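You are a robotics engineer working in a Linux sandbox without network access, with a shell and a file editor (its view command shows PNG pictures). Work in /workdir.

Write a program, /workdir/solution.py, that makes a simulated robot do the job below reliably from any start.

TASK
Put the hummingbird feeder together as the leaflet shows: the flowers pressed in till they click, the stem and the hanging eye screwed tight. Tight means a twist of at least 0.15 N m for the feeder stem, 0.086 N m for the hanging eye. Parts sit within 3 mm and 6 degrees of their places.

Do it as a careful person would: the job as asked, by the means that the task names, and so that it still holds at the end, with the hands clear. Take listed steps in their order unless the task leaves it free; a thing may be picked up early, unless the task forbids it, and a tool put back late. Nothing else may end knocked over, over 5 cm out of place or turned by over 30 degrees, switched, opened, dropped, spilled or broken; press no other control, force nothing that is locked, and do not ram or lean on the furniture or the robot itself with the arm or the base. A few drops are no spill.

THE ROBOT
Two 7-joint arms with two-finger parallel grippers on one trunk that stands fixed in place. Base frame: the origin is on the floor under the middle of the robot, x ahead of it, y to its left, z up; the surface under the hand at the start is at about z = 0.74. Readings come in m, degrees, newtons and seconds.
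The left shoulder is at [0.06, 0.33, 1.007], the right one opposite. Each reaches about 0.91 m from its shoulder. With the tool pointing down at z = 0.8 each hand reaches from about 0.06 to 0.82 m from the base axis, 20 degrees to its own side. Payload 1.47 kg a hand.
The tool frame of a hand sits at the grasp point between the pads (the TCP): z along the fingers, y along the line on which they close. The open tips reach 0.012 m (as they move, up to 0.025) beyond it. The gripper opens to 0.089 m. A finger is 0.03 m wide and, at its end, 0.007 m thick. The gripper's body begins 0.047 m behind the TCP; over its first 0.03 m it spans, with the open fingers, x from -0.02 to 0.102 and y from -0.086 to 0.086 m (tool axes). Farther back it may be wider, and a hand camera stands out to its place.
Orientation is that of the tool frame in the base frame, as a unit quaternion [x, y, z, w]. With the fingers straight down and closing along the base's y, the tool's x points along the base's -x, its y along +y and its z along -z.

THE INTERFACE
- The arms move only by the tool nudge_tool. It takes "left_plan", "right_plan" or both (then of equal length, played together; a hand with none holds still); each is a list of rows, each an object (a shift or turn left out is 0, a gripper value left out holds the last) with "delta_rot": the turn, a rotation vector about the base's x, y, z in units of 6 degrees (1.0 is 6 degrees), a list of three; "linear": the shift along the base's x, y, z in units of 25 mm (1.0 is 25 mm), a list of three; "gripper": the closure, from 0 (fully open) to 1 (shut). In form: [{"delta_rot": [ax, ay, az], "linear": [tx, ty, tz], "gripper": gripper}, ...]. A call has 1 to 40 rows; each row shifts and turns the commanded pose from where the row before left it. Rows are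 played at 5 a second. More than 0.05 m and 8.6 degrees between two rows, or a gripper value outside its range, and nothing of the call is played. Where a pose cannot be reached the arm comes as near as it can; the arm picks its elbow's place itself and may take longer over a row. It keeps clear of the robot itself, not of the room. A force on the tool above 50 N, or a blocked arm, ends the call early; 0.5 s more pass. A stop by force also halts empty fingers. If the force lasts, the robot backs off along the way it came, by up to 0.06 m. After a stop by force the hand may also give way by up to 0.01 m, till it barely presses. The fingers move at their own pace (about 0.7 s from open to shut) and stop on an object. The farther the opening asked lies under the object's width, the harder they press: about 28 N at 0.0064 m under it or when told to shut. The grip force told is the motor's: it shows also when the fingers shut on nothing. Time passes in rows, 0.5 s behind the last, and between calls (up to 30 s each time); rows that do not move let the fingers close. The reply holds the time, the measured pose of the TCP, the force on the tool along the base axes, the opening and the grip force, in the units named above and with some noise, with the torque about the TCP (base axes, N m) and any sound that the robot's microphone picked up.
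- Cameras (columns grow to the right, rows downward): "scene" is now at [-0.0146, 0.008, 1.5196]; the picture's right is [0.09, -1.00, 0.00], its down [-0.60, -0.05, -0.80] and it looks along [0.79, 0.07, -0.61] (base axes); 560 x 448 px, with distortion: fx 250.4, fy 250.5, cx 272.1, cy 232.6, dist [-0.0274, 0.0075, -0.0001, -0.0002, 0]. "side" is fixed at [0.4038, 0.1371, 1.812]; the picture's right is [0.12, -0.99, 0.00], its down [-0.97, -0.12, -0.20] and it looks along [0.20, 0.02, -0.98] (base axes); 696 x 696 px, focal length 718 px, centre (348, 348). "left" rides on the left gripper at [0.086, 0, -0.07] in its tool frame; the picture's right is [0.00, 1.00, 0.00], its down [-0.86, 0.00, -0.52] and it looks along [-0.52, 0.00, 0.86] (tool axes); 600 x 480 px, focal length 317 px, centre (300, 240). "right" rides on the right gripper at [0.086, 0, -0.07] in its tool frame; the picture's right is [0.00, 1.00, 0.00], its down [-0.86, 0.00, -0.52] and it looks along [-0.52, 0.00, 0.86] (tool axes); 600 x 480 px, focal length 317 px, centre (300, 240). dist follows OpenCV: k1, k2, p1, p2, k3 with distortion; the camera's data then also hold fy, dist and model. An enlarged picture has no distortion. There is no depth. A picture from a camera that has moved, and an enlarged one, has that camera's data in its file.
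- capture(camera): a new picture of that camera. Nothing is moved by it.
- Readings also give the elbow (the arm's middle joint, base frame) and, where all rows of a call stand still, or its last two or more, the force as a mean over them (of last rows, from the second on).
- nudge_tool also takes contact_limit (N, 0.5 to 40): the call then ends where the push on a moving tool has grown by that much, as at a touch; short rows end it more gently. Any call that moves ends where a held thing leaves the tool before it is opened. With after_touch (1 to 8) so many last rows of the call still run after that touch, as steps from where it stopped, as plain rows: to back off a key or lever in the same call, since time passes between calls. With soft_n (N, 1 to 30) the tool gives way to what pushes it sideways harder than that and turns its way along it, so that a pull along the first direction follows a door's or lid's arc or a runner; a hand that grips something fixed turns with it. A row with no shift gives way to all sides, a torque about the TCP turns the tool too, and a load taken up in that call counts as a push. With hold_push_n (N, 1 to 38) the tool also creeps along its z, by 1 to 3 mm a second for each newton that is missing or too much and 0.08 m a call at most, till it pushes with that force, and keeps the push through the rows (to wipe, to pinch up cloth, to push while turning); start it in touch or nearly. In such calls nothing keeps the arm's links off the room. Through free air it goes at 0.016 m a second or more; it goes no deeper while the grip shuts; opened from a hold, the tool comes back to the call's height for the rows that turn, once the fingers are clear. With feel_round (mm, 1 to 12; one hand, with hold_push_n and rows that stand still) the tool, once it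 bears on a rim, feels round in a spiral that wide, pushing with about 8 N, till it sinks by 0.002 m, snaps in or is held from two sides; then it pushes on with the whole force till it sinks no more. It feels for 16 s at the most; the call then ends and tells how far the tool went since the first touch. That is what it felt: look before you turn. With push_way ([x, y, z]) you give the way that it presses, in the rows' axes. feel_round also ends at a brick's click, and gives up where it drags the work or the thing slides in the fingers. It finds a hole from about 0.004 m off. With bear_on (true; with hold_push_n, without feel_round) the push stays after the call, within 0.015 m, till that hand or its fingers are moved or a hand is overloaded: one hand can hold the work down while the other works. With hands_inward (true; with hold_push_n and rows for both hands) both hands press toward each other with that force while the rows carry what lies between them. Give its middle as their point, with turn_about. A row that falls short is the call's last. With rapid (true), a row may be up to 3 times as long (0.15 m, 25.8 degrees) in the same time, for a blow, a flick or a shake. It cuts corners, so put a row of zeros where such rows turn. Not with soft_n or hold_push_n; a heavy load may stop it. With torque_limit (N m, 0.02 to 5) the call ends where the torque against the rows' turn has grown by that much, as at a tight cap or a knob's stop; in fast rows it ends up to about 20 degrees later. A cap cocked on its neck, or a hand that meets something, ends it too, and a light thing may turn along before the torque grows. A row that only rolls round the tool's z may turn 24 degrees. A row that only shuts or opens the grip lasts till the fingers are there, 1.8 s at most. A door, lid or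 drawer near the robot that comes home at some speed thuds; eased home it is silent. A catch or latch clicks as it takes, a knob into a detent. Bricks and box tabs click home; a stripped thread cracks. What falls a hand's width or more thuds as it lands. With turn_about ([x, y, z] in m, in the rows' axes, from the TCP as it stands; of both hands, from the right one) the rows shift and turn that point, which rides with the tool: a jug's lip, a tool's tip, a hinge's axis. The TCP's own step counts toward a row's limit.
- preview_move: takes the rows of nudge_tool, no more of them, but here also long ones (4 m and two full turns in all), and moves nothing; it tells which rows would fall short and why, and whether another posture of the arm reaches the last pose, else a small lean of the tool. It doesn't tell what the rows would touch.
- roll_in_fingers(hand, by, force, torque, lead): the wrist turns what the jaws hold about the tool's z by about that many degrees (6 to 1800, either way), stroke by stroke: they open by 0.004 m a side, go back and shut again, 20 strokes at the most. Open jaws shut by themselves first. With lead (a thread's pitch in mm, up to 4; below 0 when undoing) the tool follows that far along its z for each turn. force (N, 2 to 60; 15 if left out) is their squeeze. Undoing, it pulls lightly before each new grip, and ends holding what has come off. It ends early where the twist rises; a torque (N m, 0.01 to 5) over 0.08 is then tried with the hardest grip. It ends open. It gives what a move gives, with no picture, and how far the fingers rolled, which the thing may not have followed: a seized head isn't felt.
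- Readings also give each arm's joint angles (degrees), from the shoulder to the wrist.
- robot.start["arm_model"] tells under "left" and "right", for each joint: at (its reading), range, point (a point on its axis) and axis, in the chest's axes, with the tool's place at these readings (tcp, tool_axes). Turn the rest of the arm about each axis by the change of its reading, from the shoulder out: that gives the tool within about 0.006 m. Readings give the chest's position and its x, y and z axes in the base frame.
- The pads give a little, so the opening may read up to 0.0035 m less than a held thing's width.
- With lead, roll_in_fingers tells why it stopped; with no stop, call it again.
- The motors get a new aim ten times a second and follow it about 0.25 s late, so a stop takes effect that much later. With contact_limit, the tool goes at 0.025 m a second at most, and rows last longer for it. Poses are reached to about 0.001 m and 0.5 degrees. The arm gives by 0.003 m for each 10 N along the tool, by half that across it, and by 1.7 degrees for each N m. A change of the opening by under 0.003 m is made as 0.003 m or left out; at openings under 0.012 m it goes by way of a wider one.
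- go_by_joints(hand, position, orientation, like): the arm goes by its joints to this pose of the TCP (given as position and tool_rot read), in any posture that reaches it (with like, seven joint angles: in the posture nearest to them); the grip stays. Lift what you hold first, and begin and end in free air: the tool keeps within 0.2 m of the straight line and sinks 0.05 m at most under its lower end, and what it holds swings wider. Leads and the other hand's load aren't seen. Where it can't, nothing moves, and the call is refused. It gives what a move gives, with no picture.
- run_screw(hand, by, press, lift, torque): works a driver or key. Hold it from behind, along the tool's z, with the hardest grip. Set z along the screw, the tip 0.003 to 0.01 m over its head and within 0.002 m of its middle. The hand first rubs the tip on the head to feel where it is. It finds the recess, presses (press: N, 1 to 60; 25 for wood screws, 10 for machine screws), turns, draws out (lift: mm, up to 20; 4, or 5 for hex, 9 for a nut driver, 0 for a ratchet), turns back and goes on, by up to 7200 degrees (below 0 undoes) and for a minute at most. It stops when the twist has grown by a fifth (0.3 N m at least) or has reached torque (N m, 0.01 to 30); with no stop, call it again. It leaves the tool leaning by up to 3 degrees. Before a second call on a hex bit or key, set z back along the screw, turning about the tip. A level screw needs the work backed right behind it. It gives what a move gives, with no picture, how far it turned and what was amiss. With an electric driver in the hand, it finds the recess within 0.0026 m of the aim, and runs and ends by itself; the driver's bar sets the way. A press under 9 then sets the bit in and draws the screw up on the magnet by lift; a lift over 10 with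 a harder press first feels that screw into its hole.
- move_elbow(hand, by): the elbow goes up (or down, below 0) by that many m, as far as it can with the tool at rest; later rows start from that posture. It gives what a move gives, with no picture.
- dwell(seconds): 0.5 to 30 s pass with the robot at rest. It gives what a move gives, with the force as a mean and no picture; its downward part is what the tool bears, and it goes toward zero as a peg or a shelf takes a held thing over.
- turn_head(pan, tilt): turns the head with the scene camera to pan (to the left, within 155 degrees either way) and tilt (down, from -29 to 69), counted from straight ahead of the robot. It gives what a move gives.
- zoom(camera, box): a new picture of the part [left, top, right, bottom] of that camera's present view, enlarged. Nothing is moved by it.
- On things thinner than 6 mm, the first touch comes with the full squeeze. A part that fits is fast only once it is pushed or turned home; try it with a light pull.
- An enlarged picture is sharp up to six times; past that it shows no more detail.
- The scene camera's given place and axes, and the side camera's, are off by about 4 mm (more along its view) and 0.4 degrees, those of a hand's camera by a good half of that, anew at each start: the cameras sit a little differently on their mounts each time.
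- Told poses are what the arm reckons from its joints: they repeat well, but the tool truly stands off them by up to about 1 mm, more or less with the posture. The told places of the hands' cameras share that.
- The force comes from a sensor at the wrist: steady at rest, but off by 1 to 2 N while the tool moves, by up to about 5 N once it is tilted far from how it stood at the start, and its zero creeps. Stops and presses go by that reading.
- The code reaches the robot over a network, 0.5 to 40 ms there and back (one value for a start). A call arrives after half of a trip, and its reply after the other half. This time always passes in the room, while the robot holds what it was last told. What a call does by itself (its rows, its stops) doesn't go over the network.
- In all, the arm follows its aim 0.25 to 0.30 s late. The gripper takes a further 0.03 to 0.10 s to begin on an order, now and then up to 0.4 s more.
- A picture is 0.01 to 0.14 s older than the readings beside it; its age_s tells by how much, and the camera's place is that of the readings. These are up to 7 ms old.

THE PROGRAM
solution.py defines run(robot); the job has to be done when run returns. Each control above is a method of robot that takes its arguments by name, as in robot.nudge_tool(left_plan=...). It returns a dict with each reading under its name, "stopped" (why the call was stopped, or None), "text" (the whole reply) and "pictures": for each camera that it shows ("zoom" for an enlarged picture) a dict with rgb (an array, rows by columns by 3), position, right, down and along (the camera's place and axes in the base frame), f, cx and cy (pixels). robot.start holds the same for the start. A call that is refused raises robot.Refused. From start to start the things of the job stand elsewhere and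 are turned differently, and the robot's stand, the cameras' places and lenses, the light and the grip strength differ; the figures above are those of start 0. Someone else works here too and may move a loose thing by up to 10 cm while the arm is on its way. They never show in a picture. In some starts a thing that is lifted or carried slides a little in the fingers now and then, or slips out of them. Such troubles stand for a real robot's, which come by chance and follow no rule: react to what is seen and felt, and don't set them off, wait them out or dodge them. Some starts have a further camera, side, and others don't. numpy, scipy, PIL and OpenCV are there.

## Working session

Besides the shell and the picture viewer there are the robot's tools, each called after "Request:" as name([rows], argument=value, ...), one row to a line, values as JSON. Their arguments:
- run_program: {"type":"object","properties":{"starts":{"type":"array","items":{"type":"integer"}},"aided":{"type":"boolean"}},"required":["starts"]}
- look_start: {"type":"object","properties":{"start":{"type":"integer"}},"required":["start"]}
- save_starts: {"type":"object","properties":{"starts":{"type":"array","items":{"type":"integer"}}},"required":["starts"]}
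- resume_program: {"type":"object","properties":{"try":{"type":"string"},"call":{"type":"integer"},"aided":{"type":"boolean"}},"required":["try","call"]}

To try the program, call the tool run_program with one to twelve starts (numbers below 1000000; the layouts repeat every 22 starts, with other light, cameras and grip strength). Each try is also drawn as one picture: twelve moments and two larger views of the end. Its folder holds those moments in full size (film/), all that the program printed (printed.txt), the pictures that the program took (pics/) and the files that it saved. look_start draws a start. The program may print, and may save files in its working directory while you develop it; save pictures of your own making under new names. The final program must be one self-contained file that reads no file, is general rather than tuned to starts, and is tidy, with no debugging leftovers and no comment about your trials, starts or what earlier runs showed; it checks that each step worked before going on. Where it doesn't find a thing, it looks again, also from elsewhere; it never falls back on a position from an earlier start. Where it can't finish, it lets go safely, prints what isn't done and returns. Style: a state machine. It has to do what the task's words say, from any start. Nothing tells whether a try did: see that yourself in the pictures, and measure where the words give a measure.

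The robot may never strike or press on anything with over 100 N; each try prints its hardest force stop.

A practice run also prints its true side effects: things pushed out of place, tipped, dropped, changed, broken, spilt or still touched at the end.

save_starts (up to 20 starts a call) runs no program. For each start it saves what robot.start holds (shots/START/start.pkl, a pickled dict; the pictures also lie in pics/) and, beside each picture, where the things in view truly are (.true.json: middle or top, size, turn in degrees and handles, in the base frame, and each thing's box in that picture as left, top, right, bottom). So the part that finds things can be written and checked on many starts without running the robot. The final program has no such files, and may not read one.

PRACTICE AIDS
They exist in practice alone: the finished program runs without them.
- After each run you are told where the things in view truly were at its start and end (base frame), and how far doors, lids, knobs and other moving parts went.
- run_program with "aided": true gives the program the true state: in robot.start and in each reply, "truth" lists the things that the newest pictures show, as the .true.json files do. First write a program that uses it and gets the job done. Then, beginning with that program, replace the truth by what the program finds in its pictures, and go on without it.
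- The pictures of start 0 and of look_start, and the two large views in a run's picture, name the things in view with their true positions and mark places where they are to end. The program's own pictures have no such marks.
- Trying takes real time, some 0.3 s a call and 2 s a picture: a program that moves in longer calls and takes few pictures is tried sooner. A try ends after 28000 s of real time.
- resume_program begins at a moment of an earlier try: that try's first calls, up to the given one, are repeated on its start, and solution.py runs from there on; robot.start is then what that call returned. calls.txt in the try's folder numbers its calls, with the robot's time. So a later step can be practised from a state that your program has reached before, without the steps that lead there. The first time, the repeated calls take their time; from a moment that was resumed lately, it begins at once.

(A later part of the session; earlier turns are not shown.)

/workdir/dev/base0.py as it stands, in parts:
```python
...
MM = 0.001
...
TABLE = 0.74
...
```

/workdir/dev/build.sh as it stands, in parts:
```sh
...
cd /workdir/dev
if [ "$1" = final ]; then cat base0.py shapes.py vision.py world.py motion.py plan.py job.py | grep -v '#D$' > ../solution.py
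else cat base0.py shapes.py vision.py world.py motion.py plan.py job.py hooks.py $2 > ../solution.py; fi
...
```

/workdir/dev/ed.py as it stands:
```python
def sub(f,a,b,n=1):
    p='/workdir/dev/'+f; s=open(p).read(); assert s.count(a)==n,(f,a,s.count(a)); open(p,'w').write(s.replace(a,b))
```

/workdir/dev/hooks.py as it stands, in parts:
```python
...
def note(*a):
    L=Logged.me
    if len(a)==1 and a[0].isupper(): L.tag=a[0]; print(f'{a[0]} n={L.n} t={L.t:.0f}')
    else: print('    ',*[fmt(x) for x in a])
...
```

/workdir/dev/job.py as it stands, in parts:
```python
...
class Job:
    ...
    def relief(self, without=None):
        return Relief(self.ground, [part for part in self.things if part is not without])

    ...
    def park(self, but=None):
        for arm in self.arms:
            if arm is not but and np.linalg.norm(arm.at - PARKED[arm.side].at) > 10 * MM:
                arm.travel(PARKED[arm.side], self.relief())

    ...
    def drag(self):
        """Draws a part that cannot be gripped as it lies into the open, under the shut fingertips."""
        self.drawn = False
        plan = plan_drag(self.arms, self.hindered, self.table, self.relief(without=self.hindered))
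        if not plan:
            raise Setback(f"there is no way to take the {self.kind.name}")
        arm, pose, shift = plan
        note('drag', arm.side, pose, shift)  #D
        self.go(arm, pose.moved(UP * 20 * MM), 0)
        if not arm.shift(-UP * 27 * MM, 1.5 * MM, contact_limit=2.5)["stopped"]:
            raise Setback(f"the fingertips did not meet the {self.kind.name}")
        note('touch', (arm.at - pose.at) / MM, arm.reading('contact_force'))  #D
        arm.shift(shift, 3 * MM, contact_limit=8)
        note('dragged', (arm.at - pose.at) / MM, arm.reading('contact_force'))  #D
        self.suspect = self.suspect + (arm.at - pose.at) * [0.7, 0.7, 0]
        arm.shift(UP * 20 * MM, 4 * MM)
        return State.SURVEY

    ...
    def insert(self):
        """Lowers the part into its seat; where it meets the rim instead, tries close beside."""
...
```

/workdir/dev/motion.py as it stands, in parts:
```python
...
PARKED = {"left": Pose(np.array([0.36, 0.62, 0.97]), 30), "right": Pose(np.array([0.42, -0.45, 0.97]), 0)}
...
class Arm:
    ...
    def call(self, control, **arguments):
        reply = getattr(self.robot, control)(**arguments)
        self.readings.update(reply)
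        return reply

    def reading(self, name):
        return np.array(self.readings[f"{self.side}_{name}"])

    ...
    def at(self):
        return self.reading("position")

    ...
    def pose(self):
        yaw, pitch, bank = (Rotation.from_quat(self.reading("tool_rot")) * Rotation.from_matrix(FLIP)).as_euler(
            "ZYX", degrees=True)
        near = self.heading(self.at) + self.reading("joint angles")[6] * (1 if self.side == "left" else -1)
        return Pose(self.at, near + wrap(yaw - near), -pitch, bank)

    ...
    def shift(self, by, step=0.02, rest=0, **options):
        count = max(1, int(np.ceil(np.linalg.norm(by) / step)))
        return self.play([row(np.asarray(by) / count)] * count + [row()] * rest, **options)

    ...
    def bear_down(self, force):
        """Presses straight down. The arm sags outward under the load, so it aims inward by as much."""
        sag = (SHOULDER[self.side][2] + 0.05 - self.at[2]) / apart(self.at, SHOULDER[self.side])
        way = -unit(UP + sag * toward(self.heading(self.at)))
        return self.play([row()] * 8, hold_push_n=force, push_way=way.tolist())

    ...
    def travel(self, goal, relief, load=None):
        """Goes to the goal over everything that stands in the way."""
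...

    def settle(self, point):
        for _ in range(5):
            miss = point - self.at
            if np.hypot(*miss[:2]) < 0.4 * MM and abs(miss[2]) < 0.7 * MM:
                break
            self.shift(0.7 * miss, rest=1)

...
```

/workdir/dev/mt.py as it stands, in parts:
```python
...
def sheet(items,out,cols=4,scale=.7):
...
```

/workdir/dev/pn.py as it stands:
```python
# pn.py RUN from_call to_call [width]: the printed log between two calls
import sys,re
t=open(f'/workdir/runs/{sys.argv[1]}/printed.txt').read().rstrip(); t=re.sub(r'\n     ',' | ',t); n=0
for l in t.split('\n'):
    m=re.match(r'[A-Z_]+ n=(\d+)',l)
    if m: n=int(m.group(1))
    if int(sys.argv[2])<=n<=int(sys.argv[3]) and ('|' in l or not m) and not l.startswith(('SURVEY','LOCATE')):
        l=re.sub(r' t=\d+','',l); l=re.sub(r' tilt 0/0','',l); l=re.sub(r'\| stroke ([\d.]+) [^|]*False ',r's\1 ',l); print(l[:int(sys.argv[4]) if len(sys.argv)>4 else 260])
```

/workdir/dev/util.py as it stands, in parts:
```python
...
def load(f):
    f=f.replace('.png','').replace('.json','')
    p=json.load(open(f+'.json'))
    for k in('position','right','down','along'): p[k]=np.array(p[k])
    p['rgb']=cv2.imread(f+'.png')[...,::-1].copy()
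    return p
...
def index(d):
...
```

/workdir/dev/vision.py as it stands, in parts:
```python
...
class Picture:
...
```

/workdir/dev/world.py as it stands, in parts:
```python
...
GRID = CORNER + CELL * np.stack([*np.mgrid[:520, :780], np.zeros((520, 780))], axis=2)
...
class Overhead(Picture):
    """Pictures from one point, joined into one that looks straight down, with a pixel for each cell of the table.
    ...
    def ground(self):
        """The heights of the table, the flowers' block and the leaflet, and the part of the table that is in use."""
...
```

```bash
cd /workdir; python - <<'E'
import sys; sys.path.insert(0,'dev')
from ed import sub
sub('motion.py','''    def settle(self, point):''','''    def park(self, relief):
        """Takes the hand out of the way, and raises the elbow again where it has drifted aside."""
        goal, sense = PARKED[self.side], 1 if self.side == "right" else -1
        if np.linalg.norm(self.at - goal.at) > 10 * MM:
            self.travel(goal, relief)
        if abs(self.reading("joint angles")[2]) > 30:
            heading = self.heading(goal.at)
            self.call("go_by_joints", hand=self.side, position=goal.at.tolist(),
                      orientation=Rotation.from_matrix(goal.axes).as_quat().tolist(),
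                      like=[sense * heading, -12, 0, 130, 0, 62, sense * (heading - goal.yaw)])

    def settle(self, point):''')
sub('job.py','''            if arm is not but and np.linalg.norm(arm.at - PARKED[arm.side].at) > 10 * MM:
                arm.travel(PARKED[arm.side], self.relief())''','''            if arm is not but:
                arm.park(self.relief())''')
sub('job.py','''        note('touch', (arm.at - pose.at) / MM, arm.reading('contact_force'))  #D
        arm.shift(shift, 3 * MM, contact_limit=8)
''','''        arm.bear_down(5)
        note('touch', (arm.at - pose.at) / MM, arm.reading('contact_force'))  #D
        arm.shift(shift, 3 * MM, hold_push_n=5, push_way=[0, 0, -1])
''')
E
sed -n 465,492p runs/026_start10/printed.txt; python dev/pn.py 026_start10 800 1000 200 | grep -v "^STUDY.* 0\.[0-2]"; ls runs/026_start10/pics | sed -n 1,5p; ls runs/026_start10/pics | wc -l; cat dev/dv.py
```

```text
SURVEY n=707 t=1007
     stock 2 0.764 ()
CHOOSE n=710 t=1012
     move seal right <[0.7445 -0.1384 0.7670] y1 l0> <[0.5450 -0.1400 0.7670] y21 l0> False 0.000
APPROACH n=711 t=1012
     look [-0.21 -0.55 0.00] 0.892 vs[-0.7 0.0 0.0 tilt 0/0]
GRIP n=714 t=1018
     gap 0.018 [9.10] [0.50 0.30 0.50]
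     gripped [0.15 0.29 27.10] 0.830 vs[-0.9 -0.1 -0.0 tilt 0/0]
     bias [2.09 -0.01 -2.23]
SET_DOWN n=719 t=1024
     DROP seal [0.6644 -0.1393 0.7967] -0.096
Setback in SET_DOWN: test drop
RECOVER n=721 t=1027
SURVEY n=724 t=1030
     stock 1 0.855 ([0.6688 -0.1357 0.7700])
     LANDED (((0.690 -0.138 0.744) 0)) feeder [0.6048 0.1515 0.7400]
CHOOSE n=727 t=1033
LOCATE n=727 t=1033
     feeder [0.6053 0.1522 0.7400] 45.4 vs[-1.7 1.2 -0.0 tilt 0/0]
     head offset [-0.002 -0.001 0.000]
SURVEY n=729 t=1037
     stock 0 1.000 ()
CHOOSE n=732 t=1041
SEARCH n=732 t=1041
     stock 0 1.000 ([0.5090 0.4293 0.7520])
CHOOSE n=734 t=1046
STUDY n=734 t=1046
STUDY n=814 | study [0.6969 -0.1111 0.7700] 0.744 ([0.6899 -0.1369 0.7418] 3.1 -82.9 vs[-0.1 1.1 1.3 tilt 3/0])
CHOOSE n=819 | move seal right <[0.6913 -0.1393 0.7724] y122 l-20> <[0.5454 -0.1414 0.7707] y81 l-23> False 0.006
APPROACH n=820 | look [3.26 -6.21 -0.00] 0.020 vs[3.2 -5.1 1.3 tilt 3/0]
Setback in APPROACH: the seal is not as it was seen
STUDY n=834 | study [0.6899 -0.1371 0.7453] 0.862 ([0.6901 -0.1376 0.7419] 1.143 -66.5 vs[0.1 0.4 1.7 tilt 1/0])
CHOOSE n=839 | move seal right <[0.6909 -0.1390 0.7724] y-58 l20> <[0.5454 -0.1409 0.7705] y-69 l21> False 0.000
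APPROACH n=840 | look [-0.34 0.06 -0.00] 0.792 vs[-0.2 0.4 1.7 tilt 1/0]
GRIP n=843 | gap 0.018 [6.60] [1.30 -0.60 0.50] | gripped [-11.47 0.94 28.45] 0.698 vs[-0.9 0.6 1.7 tilt 1/1] | bias [-0.37 -0.02 0.32]
SET_DOWN n=852 | held [0.23 -0.27 0.09] 0.466 | held is vs[-1.0 0.7 1.4 tilt 1/2] | set down [0.62 0.46 1.44]
CHOOSE n=862 | move seal left <[0.5452 -0.1394 0.7670] y-104 l0> <[0.6059 0.1522 0.9130] y-78 l0> True 0.000
APPROACH n=863 | look [0.63 0.42 0.00] 0.881 vs[-0.2 1.0 0.0]
GRIP n=866 | gap 0.018 [10.00] [0.90 -0.20 0.40] | gripped [-0.26 0.49 26.80] 0.769 vs[0.3 1.3 -0.0] | bias [1.18 0.02 -1.30]
AIM n=878 | held [0.14 -0.02 0.00] 0.913 | held is vs[-1.0 0.9 0.2] | target [0.24 -0.22 0.00] 1.000
INSERT n=880 | down [0.000 0.000 0.000] -0.100 [1.0000 -0.2000 0.9000] True None
CHECK n=885 | feeder [0.6057 0.1522 0.7400] 44.5 vs[-1.3 1.2 -0.0] | check [0.35 -0.14 -0.24] 0.903
CHOOSE n=890 | move hanging eye right <[0.7984 -0.2389 0.7872] y-0 l8> <[0.5435 -0.1388 0.7872] y-39 l8> False 0.000
APPROACH n=891 | look [-5.35 -0.68 0.00] 0.906 vs[-1.0 0.5 -0.0]
CHOOSE n=894 | move hanging eye right <[0.7931 -0.2393 0.7872] y-6 l8> <[0.5435 -0.1388 0.7872] y-39 l8> False 0.000
APPROACH n=895 | look [0.28 0.12 0.00] 0.885 vs[-0.7 0.6 -0.0]
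GRIP n=897 | gap 0.034 [28.70] [0.60 0.00 0.50] | gripped [-5.25 -0.02 47.13] 0.758 vs[-1.1 0.7 -0.1] | bias [0.92 -0.00 -0.98]
SET_DOWN n=907 | DROP eye [0.6864 -0.1963 0.8175] 8.0
Setback in SET_DOWN: test drop
SEARCH n=915 | stock 1 0.813 ()
SEARCH n=918 | stock 1 0.813 ([0.5643 -0.0289 0.7700] [0.5899 -0.0847 0.7700] [0.6187 -0.1413 0.7700])
SEARCH n=922 | stock 1 0.813 ([0.5643 -0.0289 0.7700] [0.5899 -0.0847 0.7700] [0.6187 -0.1413 0.7700])
SEARCH n=925 | stock 1 0.813 ([0.5643 -0.0289 0.7700] [0.5899 -0.0847 0.7700] [0.6187 -0.1413 0.7700])
SEARCH n=927 | stock 1 0.813 ([0.5643 -0.0289 0.7700] [0.5899 -0.0847 0.7700] [0.6187 -0.1413 0.7700])
SEARCH n=930 | stock 1 0.813 ([0.5643 -0.0289 0.7700] [0.5899 -0.0847 0.7700] [0.6187 -0.1413 0.7700])
Setback in SEARCH: the basin is nowhere to be seen
CHOOSE n=941 | move hanging eye right <[0.7129 -0.2058 0.7853] y75 l0> <[0.5450 -0.1400 0.7853] y21 l0> False 0.000
APPROACH n=942 | look [-2.00 -1.14 0.00] 0.887 vs[-0.1 -1.0 -0.0]
GRIP n=945 | gap 0.006 [27.40] [1.00 -0.30 0.00] | gripped [-0.02 0.02 44.50] 0.816 vs[-0.6 -1.1 -0.1] | bias [0.94 0.00 -0.97]
SET_DOWN n=959 | held [0.16 0.12 -0.00] 0.913 | held is vs[-0.6 -0.7 0.9] | set down [0.80 0.18 0.30]
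SEARCH n=969 | stock 0 1.000 ()
SEARCH n=971 | stock 0 1.000 ()
SEARCH n=975 | stock 0 1.000 ()
SEARCH n=978 | stock 0 1.000 ()
SEARCH n=980 | stock 0 1.000 ()
SEARCH n=983 | stock 0 1.000 ()
Setback in SEARCH: the hanging eye is nowhere to be seen
CHOOSE n=994 | move hanging eye left <[0.5482 -0.1390 0.7853] y15 l0> <[0.6058 0.1520 0.9393] y72 l0> True 0.000
APPROACH n=995 | look [-2.15 -0.74 0.00] 0.879 vs[0.1 0.2 -0.0]
CHOOSE n=998 | move hanging eye left <[0.5461 -0.1398 0.7853] y-158 l0> <[0.6058 0.1520 0.9393] y72 l-0> True 0.000
APPROACH n=999 | look [0.66 1.18 0.00] 0.865 vs[0.8 1.4 -0.0]
000_left.json
000_left.png
000_right.json
000_right.png
000_scene.json
564
import sys; sys.path.insert(0,'/workdir/dev')
from mt import *
for m in ('base0','shapes','vision','world','motion','plan'): exec(compile(open(f'/workdir/dev/{m}.py').read(),f'dev/{m}.py','exec'))
np.set_printoptions(precision=2,suppress=True,linewidth=200)
def tool(e,p):
    A=np.c_[p['right'],p['down'],p['along']]
    s,c=np.sin(np.radians(CAMT)),np.cos(np.radians(CAMT))
    T=A@np.array([[0,1,0],[-c,0,-s],[-s,0,c]])
    return np.array(e['rd'][e['camera']+'_position']),T
CAMT=31.15
def draw(P,parts,others=(),im=None,k=1,gamma=1):
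    if im is None:
        im=cv2.resize(P.rgb[...,::-1],None,fx=k,fy=k,interpolation=cv2.INTER_CUBIC); im=(255*(im/255.)**gamma).astype(np.uint8)
    for part in parts:
        X,n,o=P.edges(part,[q for q in list(parts)+list(others) if q is not part])
        for u,oo in zip((P.project(X)+.5)*k-.5,o): cv2.circle(im,tuple(np.round(u*8).astype(int)),6,(255,255,0) if oo else (255,0,255),-1,cv2.LINE_AA,3)
    return im
def rect(P,origin,a,b,ar,br,res=12,grid=5,gamma=.6):
    "plane origin + s*a (right) + t*b (up), ranges in mm"
    s=np.arange(ar[0],ar[1],1/res);t=np.arange(br[1],br[0],-1/res)
    X=origin+s[None,:,None]*MM*np.array(a)+t[:,None,None]*MM*np.array(b)
    im=cv2.remap(P.rgb[...,::-1].copy(),P.project(X).astype(np.float32),None,cv2.INTER_CUBIC); im=(255*(im/255.)**gamma).astype(np.uint8); o=im.copy()
    for g in range(-300,300,grid):
        x=int(round((g-ar[0])*res));y=int(round((br[1]-g)*res))
        cv2.line(o,(x,0),(x,9999),(255,255,255),1);cv2.line(o,(0,y),(9999,y),(255,255,255),1)
        cv2.putText(im,str(g),(x-8,28),0,.35,(255,0,0),1);cv2.putText(im,str(g),(0,y+4),0,.35,(255,0,0),1)
    return cv2.addWeighted(im,.75,o,.25,0)
from scipy.spatial import cKDTree
def residuals(P,part,others,span=0):
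    X,n,o=P.edges(part,others); u=P.project(X); step=max(span*P.scale(part.at)/24,.5,P.focal/2000)
    S=P.evidence(part.shape.tint,u,n,o,step); pull=S**2*np.exp(-.5*(TAPS/3)**2)+1e-12
    f=pull@TAPS/pull.sum(1)
    for _ in range(2):
        pull=S**2*np.exp(-.5*((TAPS-f[:,None])/2)**2)+1e-12; f=pull@TAPS/pull.sum(1)
    w=pull.max(1)/(pull.max(1)+.01)/(1+(f/2.5)**2)**2
    return X,n,f,w,step
def tune(build,x,cases,rounds=6,sig=1.,span=0):
    "cases: dict(P,part,slack,others,arg)"
    x=np.array(x,float); x0=x.copy(); sig=np.broadcast_to(sig,x.shape)
    for it in range(rounds):
        H=np.diag(1/sig**2)*10; g=-H@(x-x0); qs=[]; cache={}
        for c in cases:
            key=c.get('arg')
            if key not in cache: cache[key]=(build(x,key),[build(x+1e-4*e,key) for e in np.eye(len(x))])
            sh,ds=cache[key]; P=c['P']
            part,q=align([P],replace(c['part'],shape=sh),c['slack'],c.get('others',()),c.get('search',.006)); c['fit']=part; c['q']=q; qs.append(q)
            X,n,f,w,step=residuals(P,part,c.get('others',()),span if it<rounds-2 else 0)
            if len(X)<8: continue
            idx=cKDTree(sh.points).query((X-part.at)@part.axes)[1]; u=P.project(X)
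            A=np.array([np.sum((P.project(X+(d.points[idx]-sh.points[idx])@part.axes.T*1e3)-u)*n,1)*10/step if len(d.points)==len(sh.points) else 0*f for d in ds]).T
            mv=[MM*a+0*X for a in np.eye(3)]+[np.radians(1)*np.cross(a,X-X.mean(0)) for a in np.eye(3)]
            B=np.array([np.sum((P.project(X+m/10)-u)*n,1)*10/step for m in mv]).T
            w=w*min(1,60/len(w))/2; sl=np.maximum(c['slack'],1e-4)
            K=np.linalg.inv((B.T*w)@B+np.diag(1/sl**2)); AB=(A.T*w)@B
            H+=(A.T*w)@A-AB@K@AB.T; g+=(A.T*w)@f-AB@K@((B.T*w)@f)
        x=x+np.linalg.solve(H,g); print(it,'q %.2f'%np.mean(qs),x)
    print('sd',np.sqrt(np.diag(np.linalg.inv(H))))
    return x
class RArm(Arm):
    def __init__(s,e): s.side=e['camera']; s.readings=e['rd']
def cal(I,side):
    "camera offset from the first finger picture of that side"
    e=next(e for e in I if e['camera']==side); a=RArm(e); P=Picture(load(e['file'])); f=a.fingers; ray=unit(f.middle-P.eye)
    seen,q=align_best([P],[f.moved(ray*MM*k) for k in (0,-4,4)],(4,4,4,0,0,0))
    return (f.at-seen.at)@f.axes,q
def pic(I,k,off=None):
    e=I[k]; a=RArm(e)
    if off is None: off=cal(I,e['camera'])[0]
    return Picture(load(e['file']),a.pose.axes@off),a
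def true_of(e,name):
    return [t for t in e['truth'] if t['name'].endswith(name)]
def undescribe(d):
    S={k.name:k.shape for k in STEPS}; S.update(BOWL=BOWL,CONE=CONE,POST=POST,HOLE=HOLE,ROD=ROD)
    return Part(S[d[0]] if isinstance(d[0],str) else Shape(d[0][0],*d[0][1]),d[1],d[2])
class Fits:
    def __init__(s,d):
        s.d=d; s.I={e['n']:e for e in index(d)}; best={}
        for f in pickle.load(open(d+'/fits.pkl','rb')):
            f['name']=f['part'][0] if isinstance(f['part'][0],str) else 'fingers' if len(f['part'][0][1])==4 else 'seal*'
            k=(f['n'][0],f['name'],f['by'],tuple(f['slack']))
            if k not in best or f['q']>best[k]['q']: best[k]=f
        s.F=list(best.values())
    def case(s,f):
        P=Picture(load(s.I[f['n'][0]]['file'])); P.eye=f['eye'][0]
        return dict(P=P,part=undescribe(f['part']),out=undescribe(f['out']),slack=f['slack'],others=[undescribe(o) for o in f['others']],search=f['search'],e=s.I[f['n'][0]],f=f)
    def show(s,f):
        c=s.case(f); return draw(c['P'],[c['out']],c['others'],gamma=.7),f"{s.d[-9:]} n{f['n'][0]} {f['by']} {f['name']} {f['q']:.2f}"
```

```bash
cd /workdir; cat dev/mt.py; python - <<'E'
import sys; sys.path.insert(0,'dev')
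from dv import *
I={e['n']:e for e in index('runs/026_start10')}
ims=[]
for n in (725,730,731,967,968,970):
    if n in I: ims.append((load(I[n]['file'])['rgb'][...,::-1].copy(),f"{n} {I[n]['camera']}"))
print([i[1] for i in ims])
sheet(ims,'v/m.png',3,.9)
E
```

```text
import sys; sys.path.insert(0,'/workdir/dev')
from util import *
def sheet(items,out,cols=4,scale=.7):
    ims=[]
    for im,label in items:
        im=cv2.resize(im,None,fx=scale,fy=scale,interpolation=cv2.INTER_AREA).copy()
        cv2.putText(im,label,(4,14),0,.45,(255,255,255),3);cv2.putText(im,label,(4,14),0,.45,(0,0,0),1); ims.append(im)
    h=max(i.shape[0] for i in ims);w=max(i.shape[1] for i in ims);rows=(len(ims)+cols-1)//cols
    S=np.zeros((rows*h,cols*w,3),np.uint8)
    for k,i in enumerate(ims): S[k//cols*h:k//cols*h+i.shape[0],k%cols*w:k%cols*w+i.shape[1]]=i
    cv2.imwrite(out,S)
if __name__=='__main__':
    I=index(sys.argv[1]); a,b=int(sys.argv[2]),int(sys.argv[3])
    sheet([(cv2.imread(e['file']),f"{k} {e['tag']} {e['camera']}") for k,e in list(enumerate(I))[a:b]],'v/m.png',int(sys.argv[4]) if len(sys.argv)>4 else 4,float(sys.argv[5]) if len(sys.argv)>5 else .7)
['731 scene', '968 scene']
```

View /workdir/v/m.png

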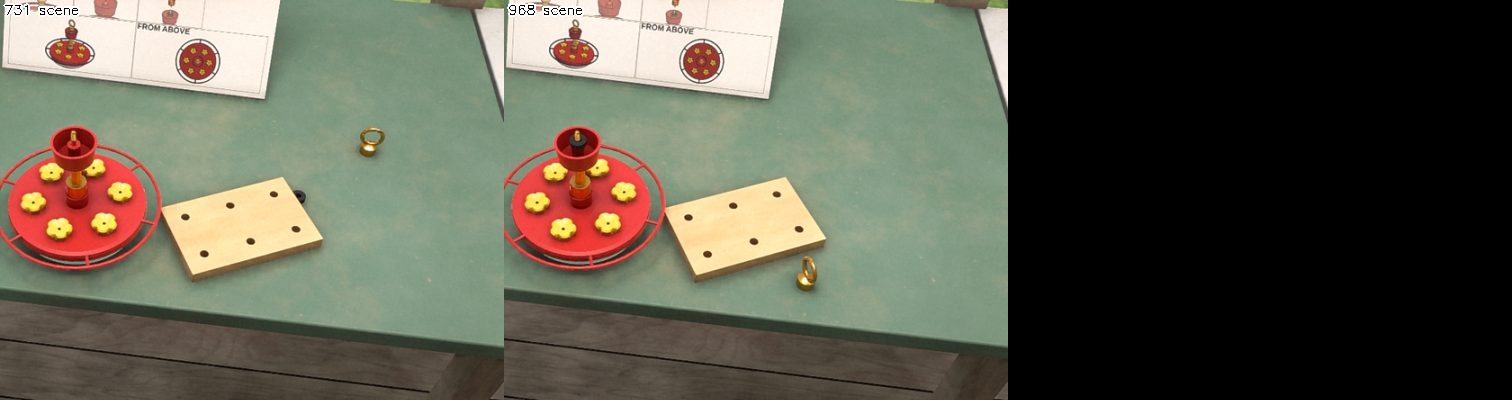

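```bash
cd /workdir; cat > dev/t17.py <<'E'
from dv import *
# t17.py RUN n1 n2..: masks of the survey whose first picture has that number (or next)
I={e['n']:e for e in index('runs/'+sys.argv[1])}; ims=[]
for n in map(int,sys.argv[2:]):
    n=min(k for k in I if k>=n); ks=[n,n+1] if I[n]['camera']=='scene' else [n]
    V=Overhead([Picture(load(I[k]['file'])) for k in ks]); g,t=V.ground()
    im=V.rgb[...,::-1].copy(); m=np.zeros_like(im); m[t]=(60,60,60); m[V.green]+=np.uint8((0,60,0)); m[V.wood>0]=(0,90,150); m[g>TABLE+.03]=200
    for k,c in (('red',(0,0,255)),('gold',(0,255,255)),('rubber',(255,0,0))): m[V.unexplained[k]]=c
    ims+=[(im[::-1,::-1],f'{n}'),(m[::-1,::-1],'')]
sheet(ims,'v/m.png',2,.8)
E
python dev/t17.py 026_start10 725 730 967
```

```text
(no output)
```

View /workdir/v/m.png

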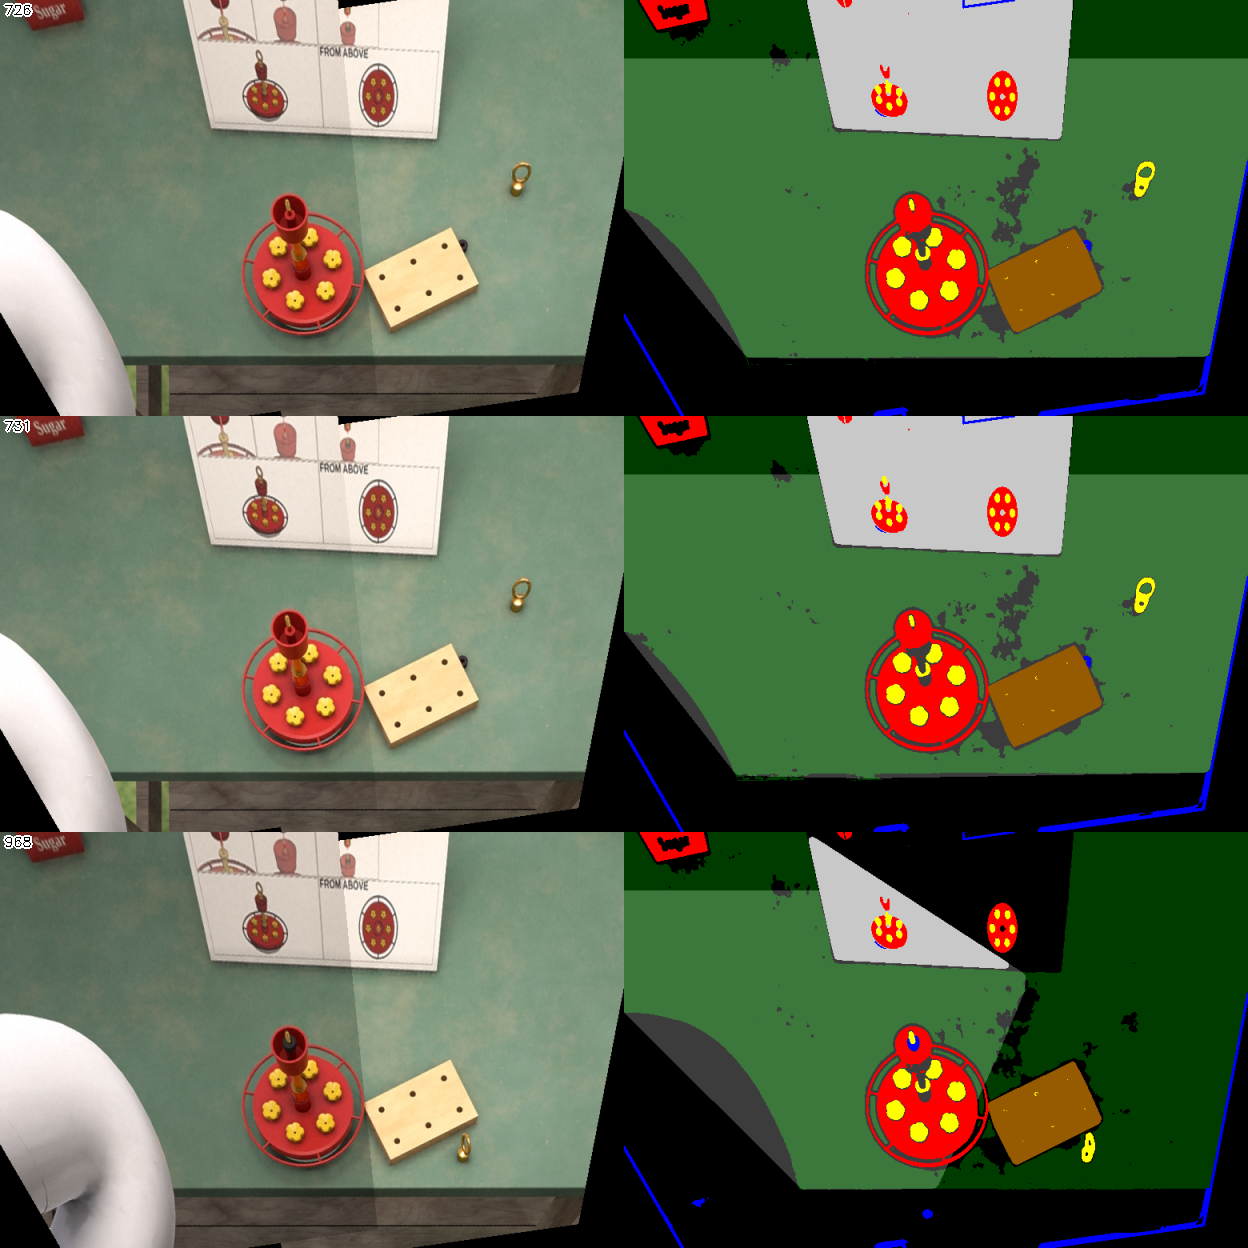

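```bash
cd /workdir; cat dev/util.py | head -60; cat dev/t9.py; ls shots | wc -l; ls data
```

```text
import json,cv2,numpy as np,sys
sys.path.insert(0,'/workdir')
from mont import mont
def load(f):
    f=f.replace('.png','').replace('.json','')
    p=json.load(open(f+'.json'))
    for k in('position','right','down','along'): p[k]=np.array(p[k])
    p['rgb']=cv2.imread(f+'.png')[...,::-1].copy()
    return p
def proj(p,X):
    d=np.array(X)-np.array(p['position'])
    z=d@np.array(p['along'])
    return np.stack([p['cx']+p['f']*(d@np.array(p['right']))/z, p['cy']+p['f']*(d@np.array(p['down']))/z],-1)
def sideview(p,xy,half,z0,z1,res=6,grid=5):
    c=np.array([*xy,0.]);d=c-p['position'];d[2]=0;d/=np.linalg.norm(d);e=np.array([d[1],-d[0],0])
    a=np.arange(-half,half,1/res);z=np.arange(z1,z0,-1/res)
    X=c+a[None,:,None]*e/1000+(0.74+z[:,None,None]/1000)*np.array([0,0,1])
    uv=proj(p,X).astype(np.float32)
    im=cv2.remap(p['rgb'][...,::-1].copy(),uv[...,0],uv[...,1],cv2.INTER_CUBIC)
    o=im.copy()
    for g in range(-200,200,grid):
        x=int((g+half)*res);y=int((z1-g)*res)
        cv2.line(o,(x,0),(x,9999),(255,255,255),1);cv2.line(o,(0,y),(9999,y),(255,255,255),1)
    im=cv2.addWeighted(im,.75,o,.25,0)
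    for g in range(-200,200,10):
        x=int((g+half)*res);y=int((z1-g)*res)
        cv2.putText(im,str(g),(x-8,12),0,.4,(255,0,0),1);cv2.putText(im,str(g),(0,y+4),0,.4,(255,0,0),1)
    return im
def topview(p,xy,z,half,res=6,grid=5):
    a=np.arange(-half,half,1/res)/1000
    X=np.stack(np.broadcast_arrays(xy[0]-a[:,None],xy[1]-a[None,:],z),-1)
    uv=proj(p,X).astype(np.float32)
    im=cv2.remap(p['rgb'][...,::-1].copy(),uv[...,0],uv[...,1],cv2.INTER_CUBIC)
    if grid:
        o=im.copy()
        for g in range(-200,200,grid):
            x=int((g+half)*res)
            cv2.line(o,(x,0),(x,9999),(255,255,255),1);cv2.line(o,(0,x),(9999,x),(255,255,255),1)
        im=cv2.addWeighted(im,.8,o,.2,0)
    return im
import glob,pickle,os
def index(d):
    L=pickle.load(open(d+'/log.pkl','rb'))
    fs=sorted((f for f in glob.glob(d+'/pics/*.png') if not os.path.basename(f).startswith('000')),key=lambda f:int(os.path.basename(f).split('_')[0]))
    out=[];rd={};i=max(0,len(fs)-sum(e['call'] in('capture','zoom') for e in L))
    for e in L:
        rd.update({k:v for k,v in e.items() if k.startswith(('left_','right_'))})
        if e['call'] in('capture','zoom'):
            if i<len(fs): out.append(dict(file=fs[i],tag=e['tag'],n=e['n'],camera=e['args']['camera'],truth=e.get('truth',[]),rd=dict(rd),args=e['args']))
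            i+=1
    return out
from scipy.spatial.transform import Rotation as Rot
def calibrated(p,x):
    p=dict(p); A=np.c_[p['right'],p['down'],p['along']]
    p['position']=p['position']+A@x[:3]*1e-3
    A=A@Rot.from_rotvec(x[3:6],degrees=True).as_matrix()
    p['right'],p['down'],p['along']=A.T; return p
def onplane(p,uv,z):
    uv=np.array(uv,float); d=p['along']+(uv[...,:1]-p['cx'])/p['f']*p['right']+(uv[...,1:]-p['cy'])/p['f']*p['down']
    return p['position']+d*((z-p['position'][2])/d[...,2:])
from dv import *
import time
dirs=[f'data/s{s}' for s in (22,23,28,30,32,33,35,36,37,39,41,43)]+[f'data/a{s}' for s in (2,3,4,5,7,9,12,16)]
items=[]
for d in dirs:
    I=index(d); T=I[0]['truth']; t0=time.time()
    V=Overhead([Picture(load(e['file'])) for e in I[1:3]])
    ground,table=V.ground()
    out=[];F=[]
    for k,sh in [('cover',COVER.shape),('moat',MOAT.shape),('basin',CONE)]+[('flower',FLOWER.shape)]*6+[('stem',STEM.shape),('eye',EYE.shape),('seal',SEAL.shape)]:
        p=V.find(sh,TABLE+.006*(k=='flower'),table if k!='flower' else np.abs(ground-TABLE-BLOCK_HEIGHT)<.001)
        if p is None: print('MISSING',k); continue
        F.append(p)
        t=min((t for t in T if t['name'].endswith(k)),key=lambda t:apart(t['centre'],p.at))
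        out.append((k,p.likeness,(p.at[:2]-t['centre'][:2])*1e3,(p.yaw-t['yaw']+90)%180-90))
    b=[o[2] for o in out if o[0]=='basin'][0]
    print(d,len(F),'%.1fs'%(time.time()-t0),b,' '.join(f"{k[:2]}{l:.2f}/{np.linalg.norm(e-b):.0f}"+(f'({y:.0f})' if k=='eye' else '') for k,l,e,y in out))
    im=V.rgb[...,::-1].copy()
    for m,c in((table,(255,255,255)),(ground>TABLE+.001,(255,0,0)),(V.silhouette(F),(255,255,0))):
        cv2.drawContours(im,cv2.findContours(m.astype(np.uint8),cv2.RETR_LIST,cv2.CHAIN_APPROX_NONE)[0],-1,c,1)
    for k,c in(('red',(255,0,255)),('gold',(0,128,255)),('rubber',(255,0,0))): im[V.unexplained[k]&table]=c
    items.append((im[::-1,::-1].copy(),d))
sheet(items[6:12],'v/m.png',3,.8)
22
a12
a16
a2
a3
a4
a5
a7
a9
b0
b1
c1
cal.pkl
off.pkl
s22
s23
s28
s30
s32
s33
s35
s36
s37
s39
s41
s43
```

```bash
cd /workdir; cat > dev/t18.py <<'E'
from dv import *
import glob
dirs=sorted(glob.glob('data/[sa]*'))+sorted(glob.glob('runs/02[456]*'))
for d in dirs:
    I=[e for e in index(d) if e['camera']=='scene' and 'box' in e['args']]
    V=Overhead([Picture(load(e['file'])) for e in I[:2]])
    roi=(GRID[...,0]>.5)&(GRID[...,0]<.85)&(GRID[...,1]>-.3)&(GRID[...,1]<.5)&(V.redness<0.0)&(V.light>170)&(V.yellowness<.25)
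    f=lambda a:np.percentile(a[roi],[1,50,90]).round(3)
    print(d[5:].ljust(12),'red',f(V.redness)*100,'yel',f(V.yellowness)*100,'light',f(V.light).round(),'green share %.2f'%V.green[roi].mean())
E
python dev/t18.py
```

```text
a12          red [-10.8  -8.2  -4.2] yel [0.2 8.6 9.4] light [220. 395. 439.] green share 0.91
a16          red [-13.3 -10.9  -5.8] yel [-0.7  8.   8.6] light [190. 309. 391.] green share 0.94
a2           red [-12.   -9.9  -5.8] yel [-2.6  5.4  6.1] light [196. 321. 377.] green share 0.89
a3           red [-13.  -10.5  -6.3] yel [-1.6  6.4  7. ] light [225. 404. 442.] green share 0.96
a4           red [-14.7 -12.4  -8.1] yel [-3.6  4.5  5.3] light [220. 381. 423.] green share 0.88
a5           red [-12.6 -10.6  -6.5] yel [-2.   6.   6.5] light [196. 323. 375.] green share 0.93
a7           red [-12.4 -10.2  -5.8] yel [-3.5  4.5  5.1] light [233. 389. 433.] green share 0.88
a9           red [-12.5 -10.5  -6.3] yel [-3.1  4.9  5.5] light [196. 334. 395.] green share 0.88
s22          red [-13.8 -11.4  -7.2] yel [-3.4  5.   5.7] light [222. 381. 428.] green share 0.90
s23          red [-10.9  -8.4  -4.7] yel [-1.6  6.1  7. ] light [263. 433. 495.] green share 0.92
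s28          red [-13.4 -11.1  -6.8] yel [-3.2  5.4  6. ] light [201. 356. 397.] green share 0.89
s30          red [-15.1 -12.6  -8.2] yel [-3.3  4.9  5.6] light [212. 376. 412.] green share 0.88
s32          red [-12.9 -10.5  -6.6] yel [-2.1  6.4  7. ] light [216. 384. 417.] green share 0.93
s33          red [-16.4 -13.6  -9.5] yel [-3.   5.2  5.9] light [218. 401. 442.] green share 0.89
s35          red [-10.4  -8.   -4.1] yel [-0.9  7.8  8.5] light [213. 353. 397.] green share 0.90
s36          red [-12.1  -9.8  -5.9] yel [-2.6  5.5  6.1] light [195. 329. 389.] green share 0.90
s37          red [-12.5 -10.3  -6.3] yel [-2.1  6.   6.6] light [195. 298. 351.] green share 0.92
s39          red [-12.4 -10.   -6. ] yel [-0.2  8.5  9. ] light [223. 367. 407.] green share 0.98
s41          red [-13.5 -10.9  -6.6] yel [-3.3  4.7  5.5] light [216. 388. 427.] green share 0.89
s43          red [-13.3 -10.8  -6.8] yel [-2.1  6.   6.7] light [262. 454. 501.] green share 0.93
024_start1   red [-12.1  -9.6  -5.7] yel [-1.8  6.6  7.3] light [246. 400. 436.] green share 0.94
024_start2   red [-12.  -10.   -5.8] yel [-2.6  5.4  6.1] light [200. 322. 379.] green share 0.89
024_start3   red [-13.  -10.5  -6.3] yel [-1.5  6.4  7. ] light [231. 407. 445.] green share 0.96
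024_start9   red [-12.5 -10.5  -6.2] yel [-3.   4.9  5.5] light [198. 334. 396.] green share 0.88
025_start12  red [-10.8  -8.1  -4.1] yel [0.2 8.7 9.4] light [228. 394. 438.] green share 0.91
025_start16  red [-13.2 -10.9  -5.8] yel [-0.7  8.   8.6] light [187. 309. 391.] green share 0.94
025_start4   red [-14.7 -12.4  -8. ] yel [-3.6  4.5  5.3] light [227. 384. 427.] green share 0.88
025_start5   red [-12.6 -10.6  -6.4] yel [-2.   6.   6.6] light [201. 324. 378.] green share 0.93
025_start7   red [-12.4 -10.2  -5.7] yel [-3.5  4.5  5.1] light [238. 389. 435.] green share 0.89
025_start8   red [-13.7 -11.3  -7.3] yel [-3.4  4.9  5.5] light [209. 333. 395.] green share 0.89
026_start10  red [-9.1 -6.7 -2.9] yel [-0.6  7.7  8.4] light [257. 423. 464.] green share 0.84
026_start11  red [-11.8  -9.3  -5.3] yel [-0.9  7.7  8.3] light [218. 363. 409.] green share 0.96
026_start13  red [-12.5 -10.1  -6.1] yel [-2.4  6.1  6.8] light [215. 362. 400.] green share 0.92
026_start14  red [-10.6  -8.5  -4.5] yel [-1.5  6.6  7.2] light [212. 344. 411.] green share 0.91
026_start15  red [-11.7  -9.2  -5.4] yel [-1.2  6.9  7.7] light [247. 401. 454.] green share 0.96
026_start7   red [-12.4 -10.2  -5.7] yel [-3.5  4.5  5.1] light [237. 389. 434.] green share 0.88
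```

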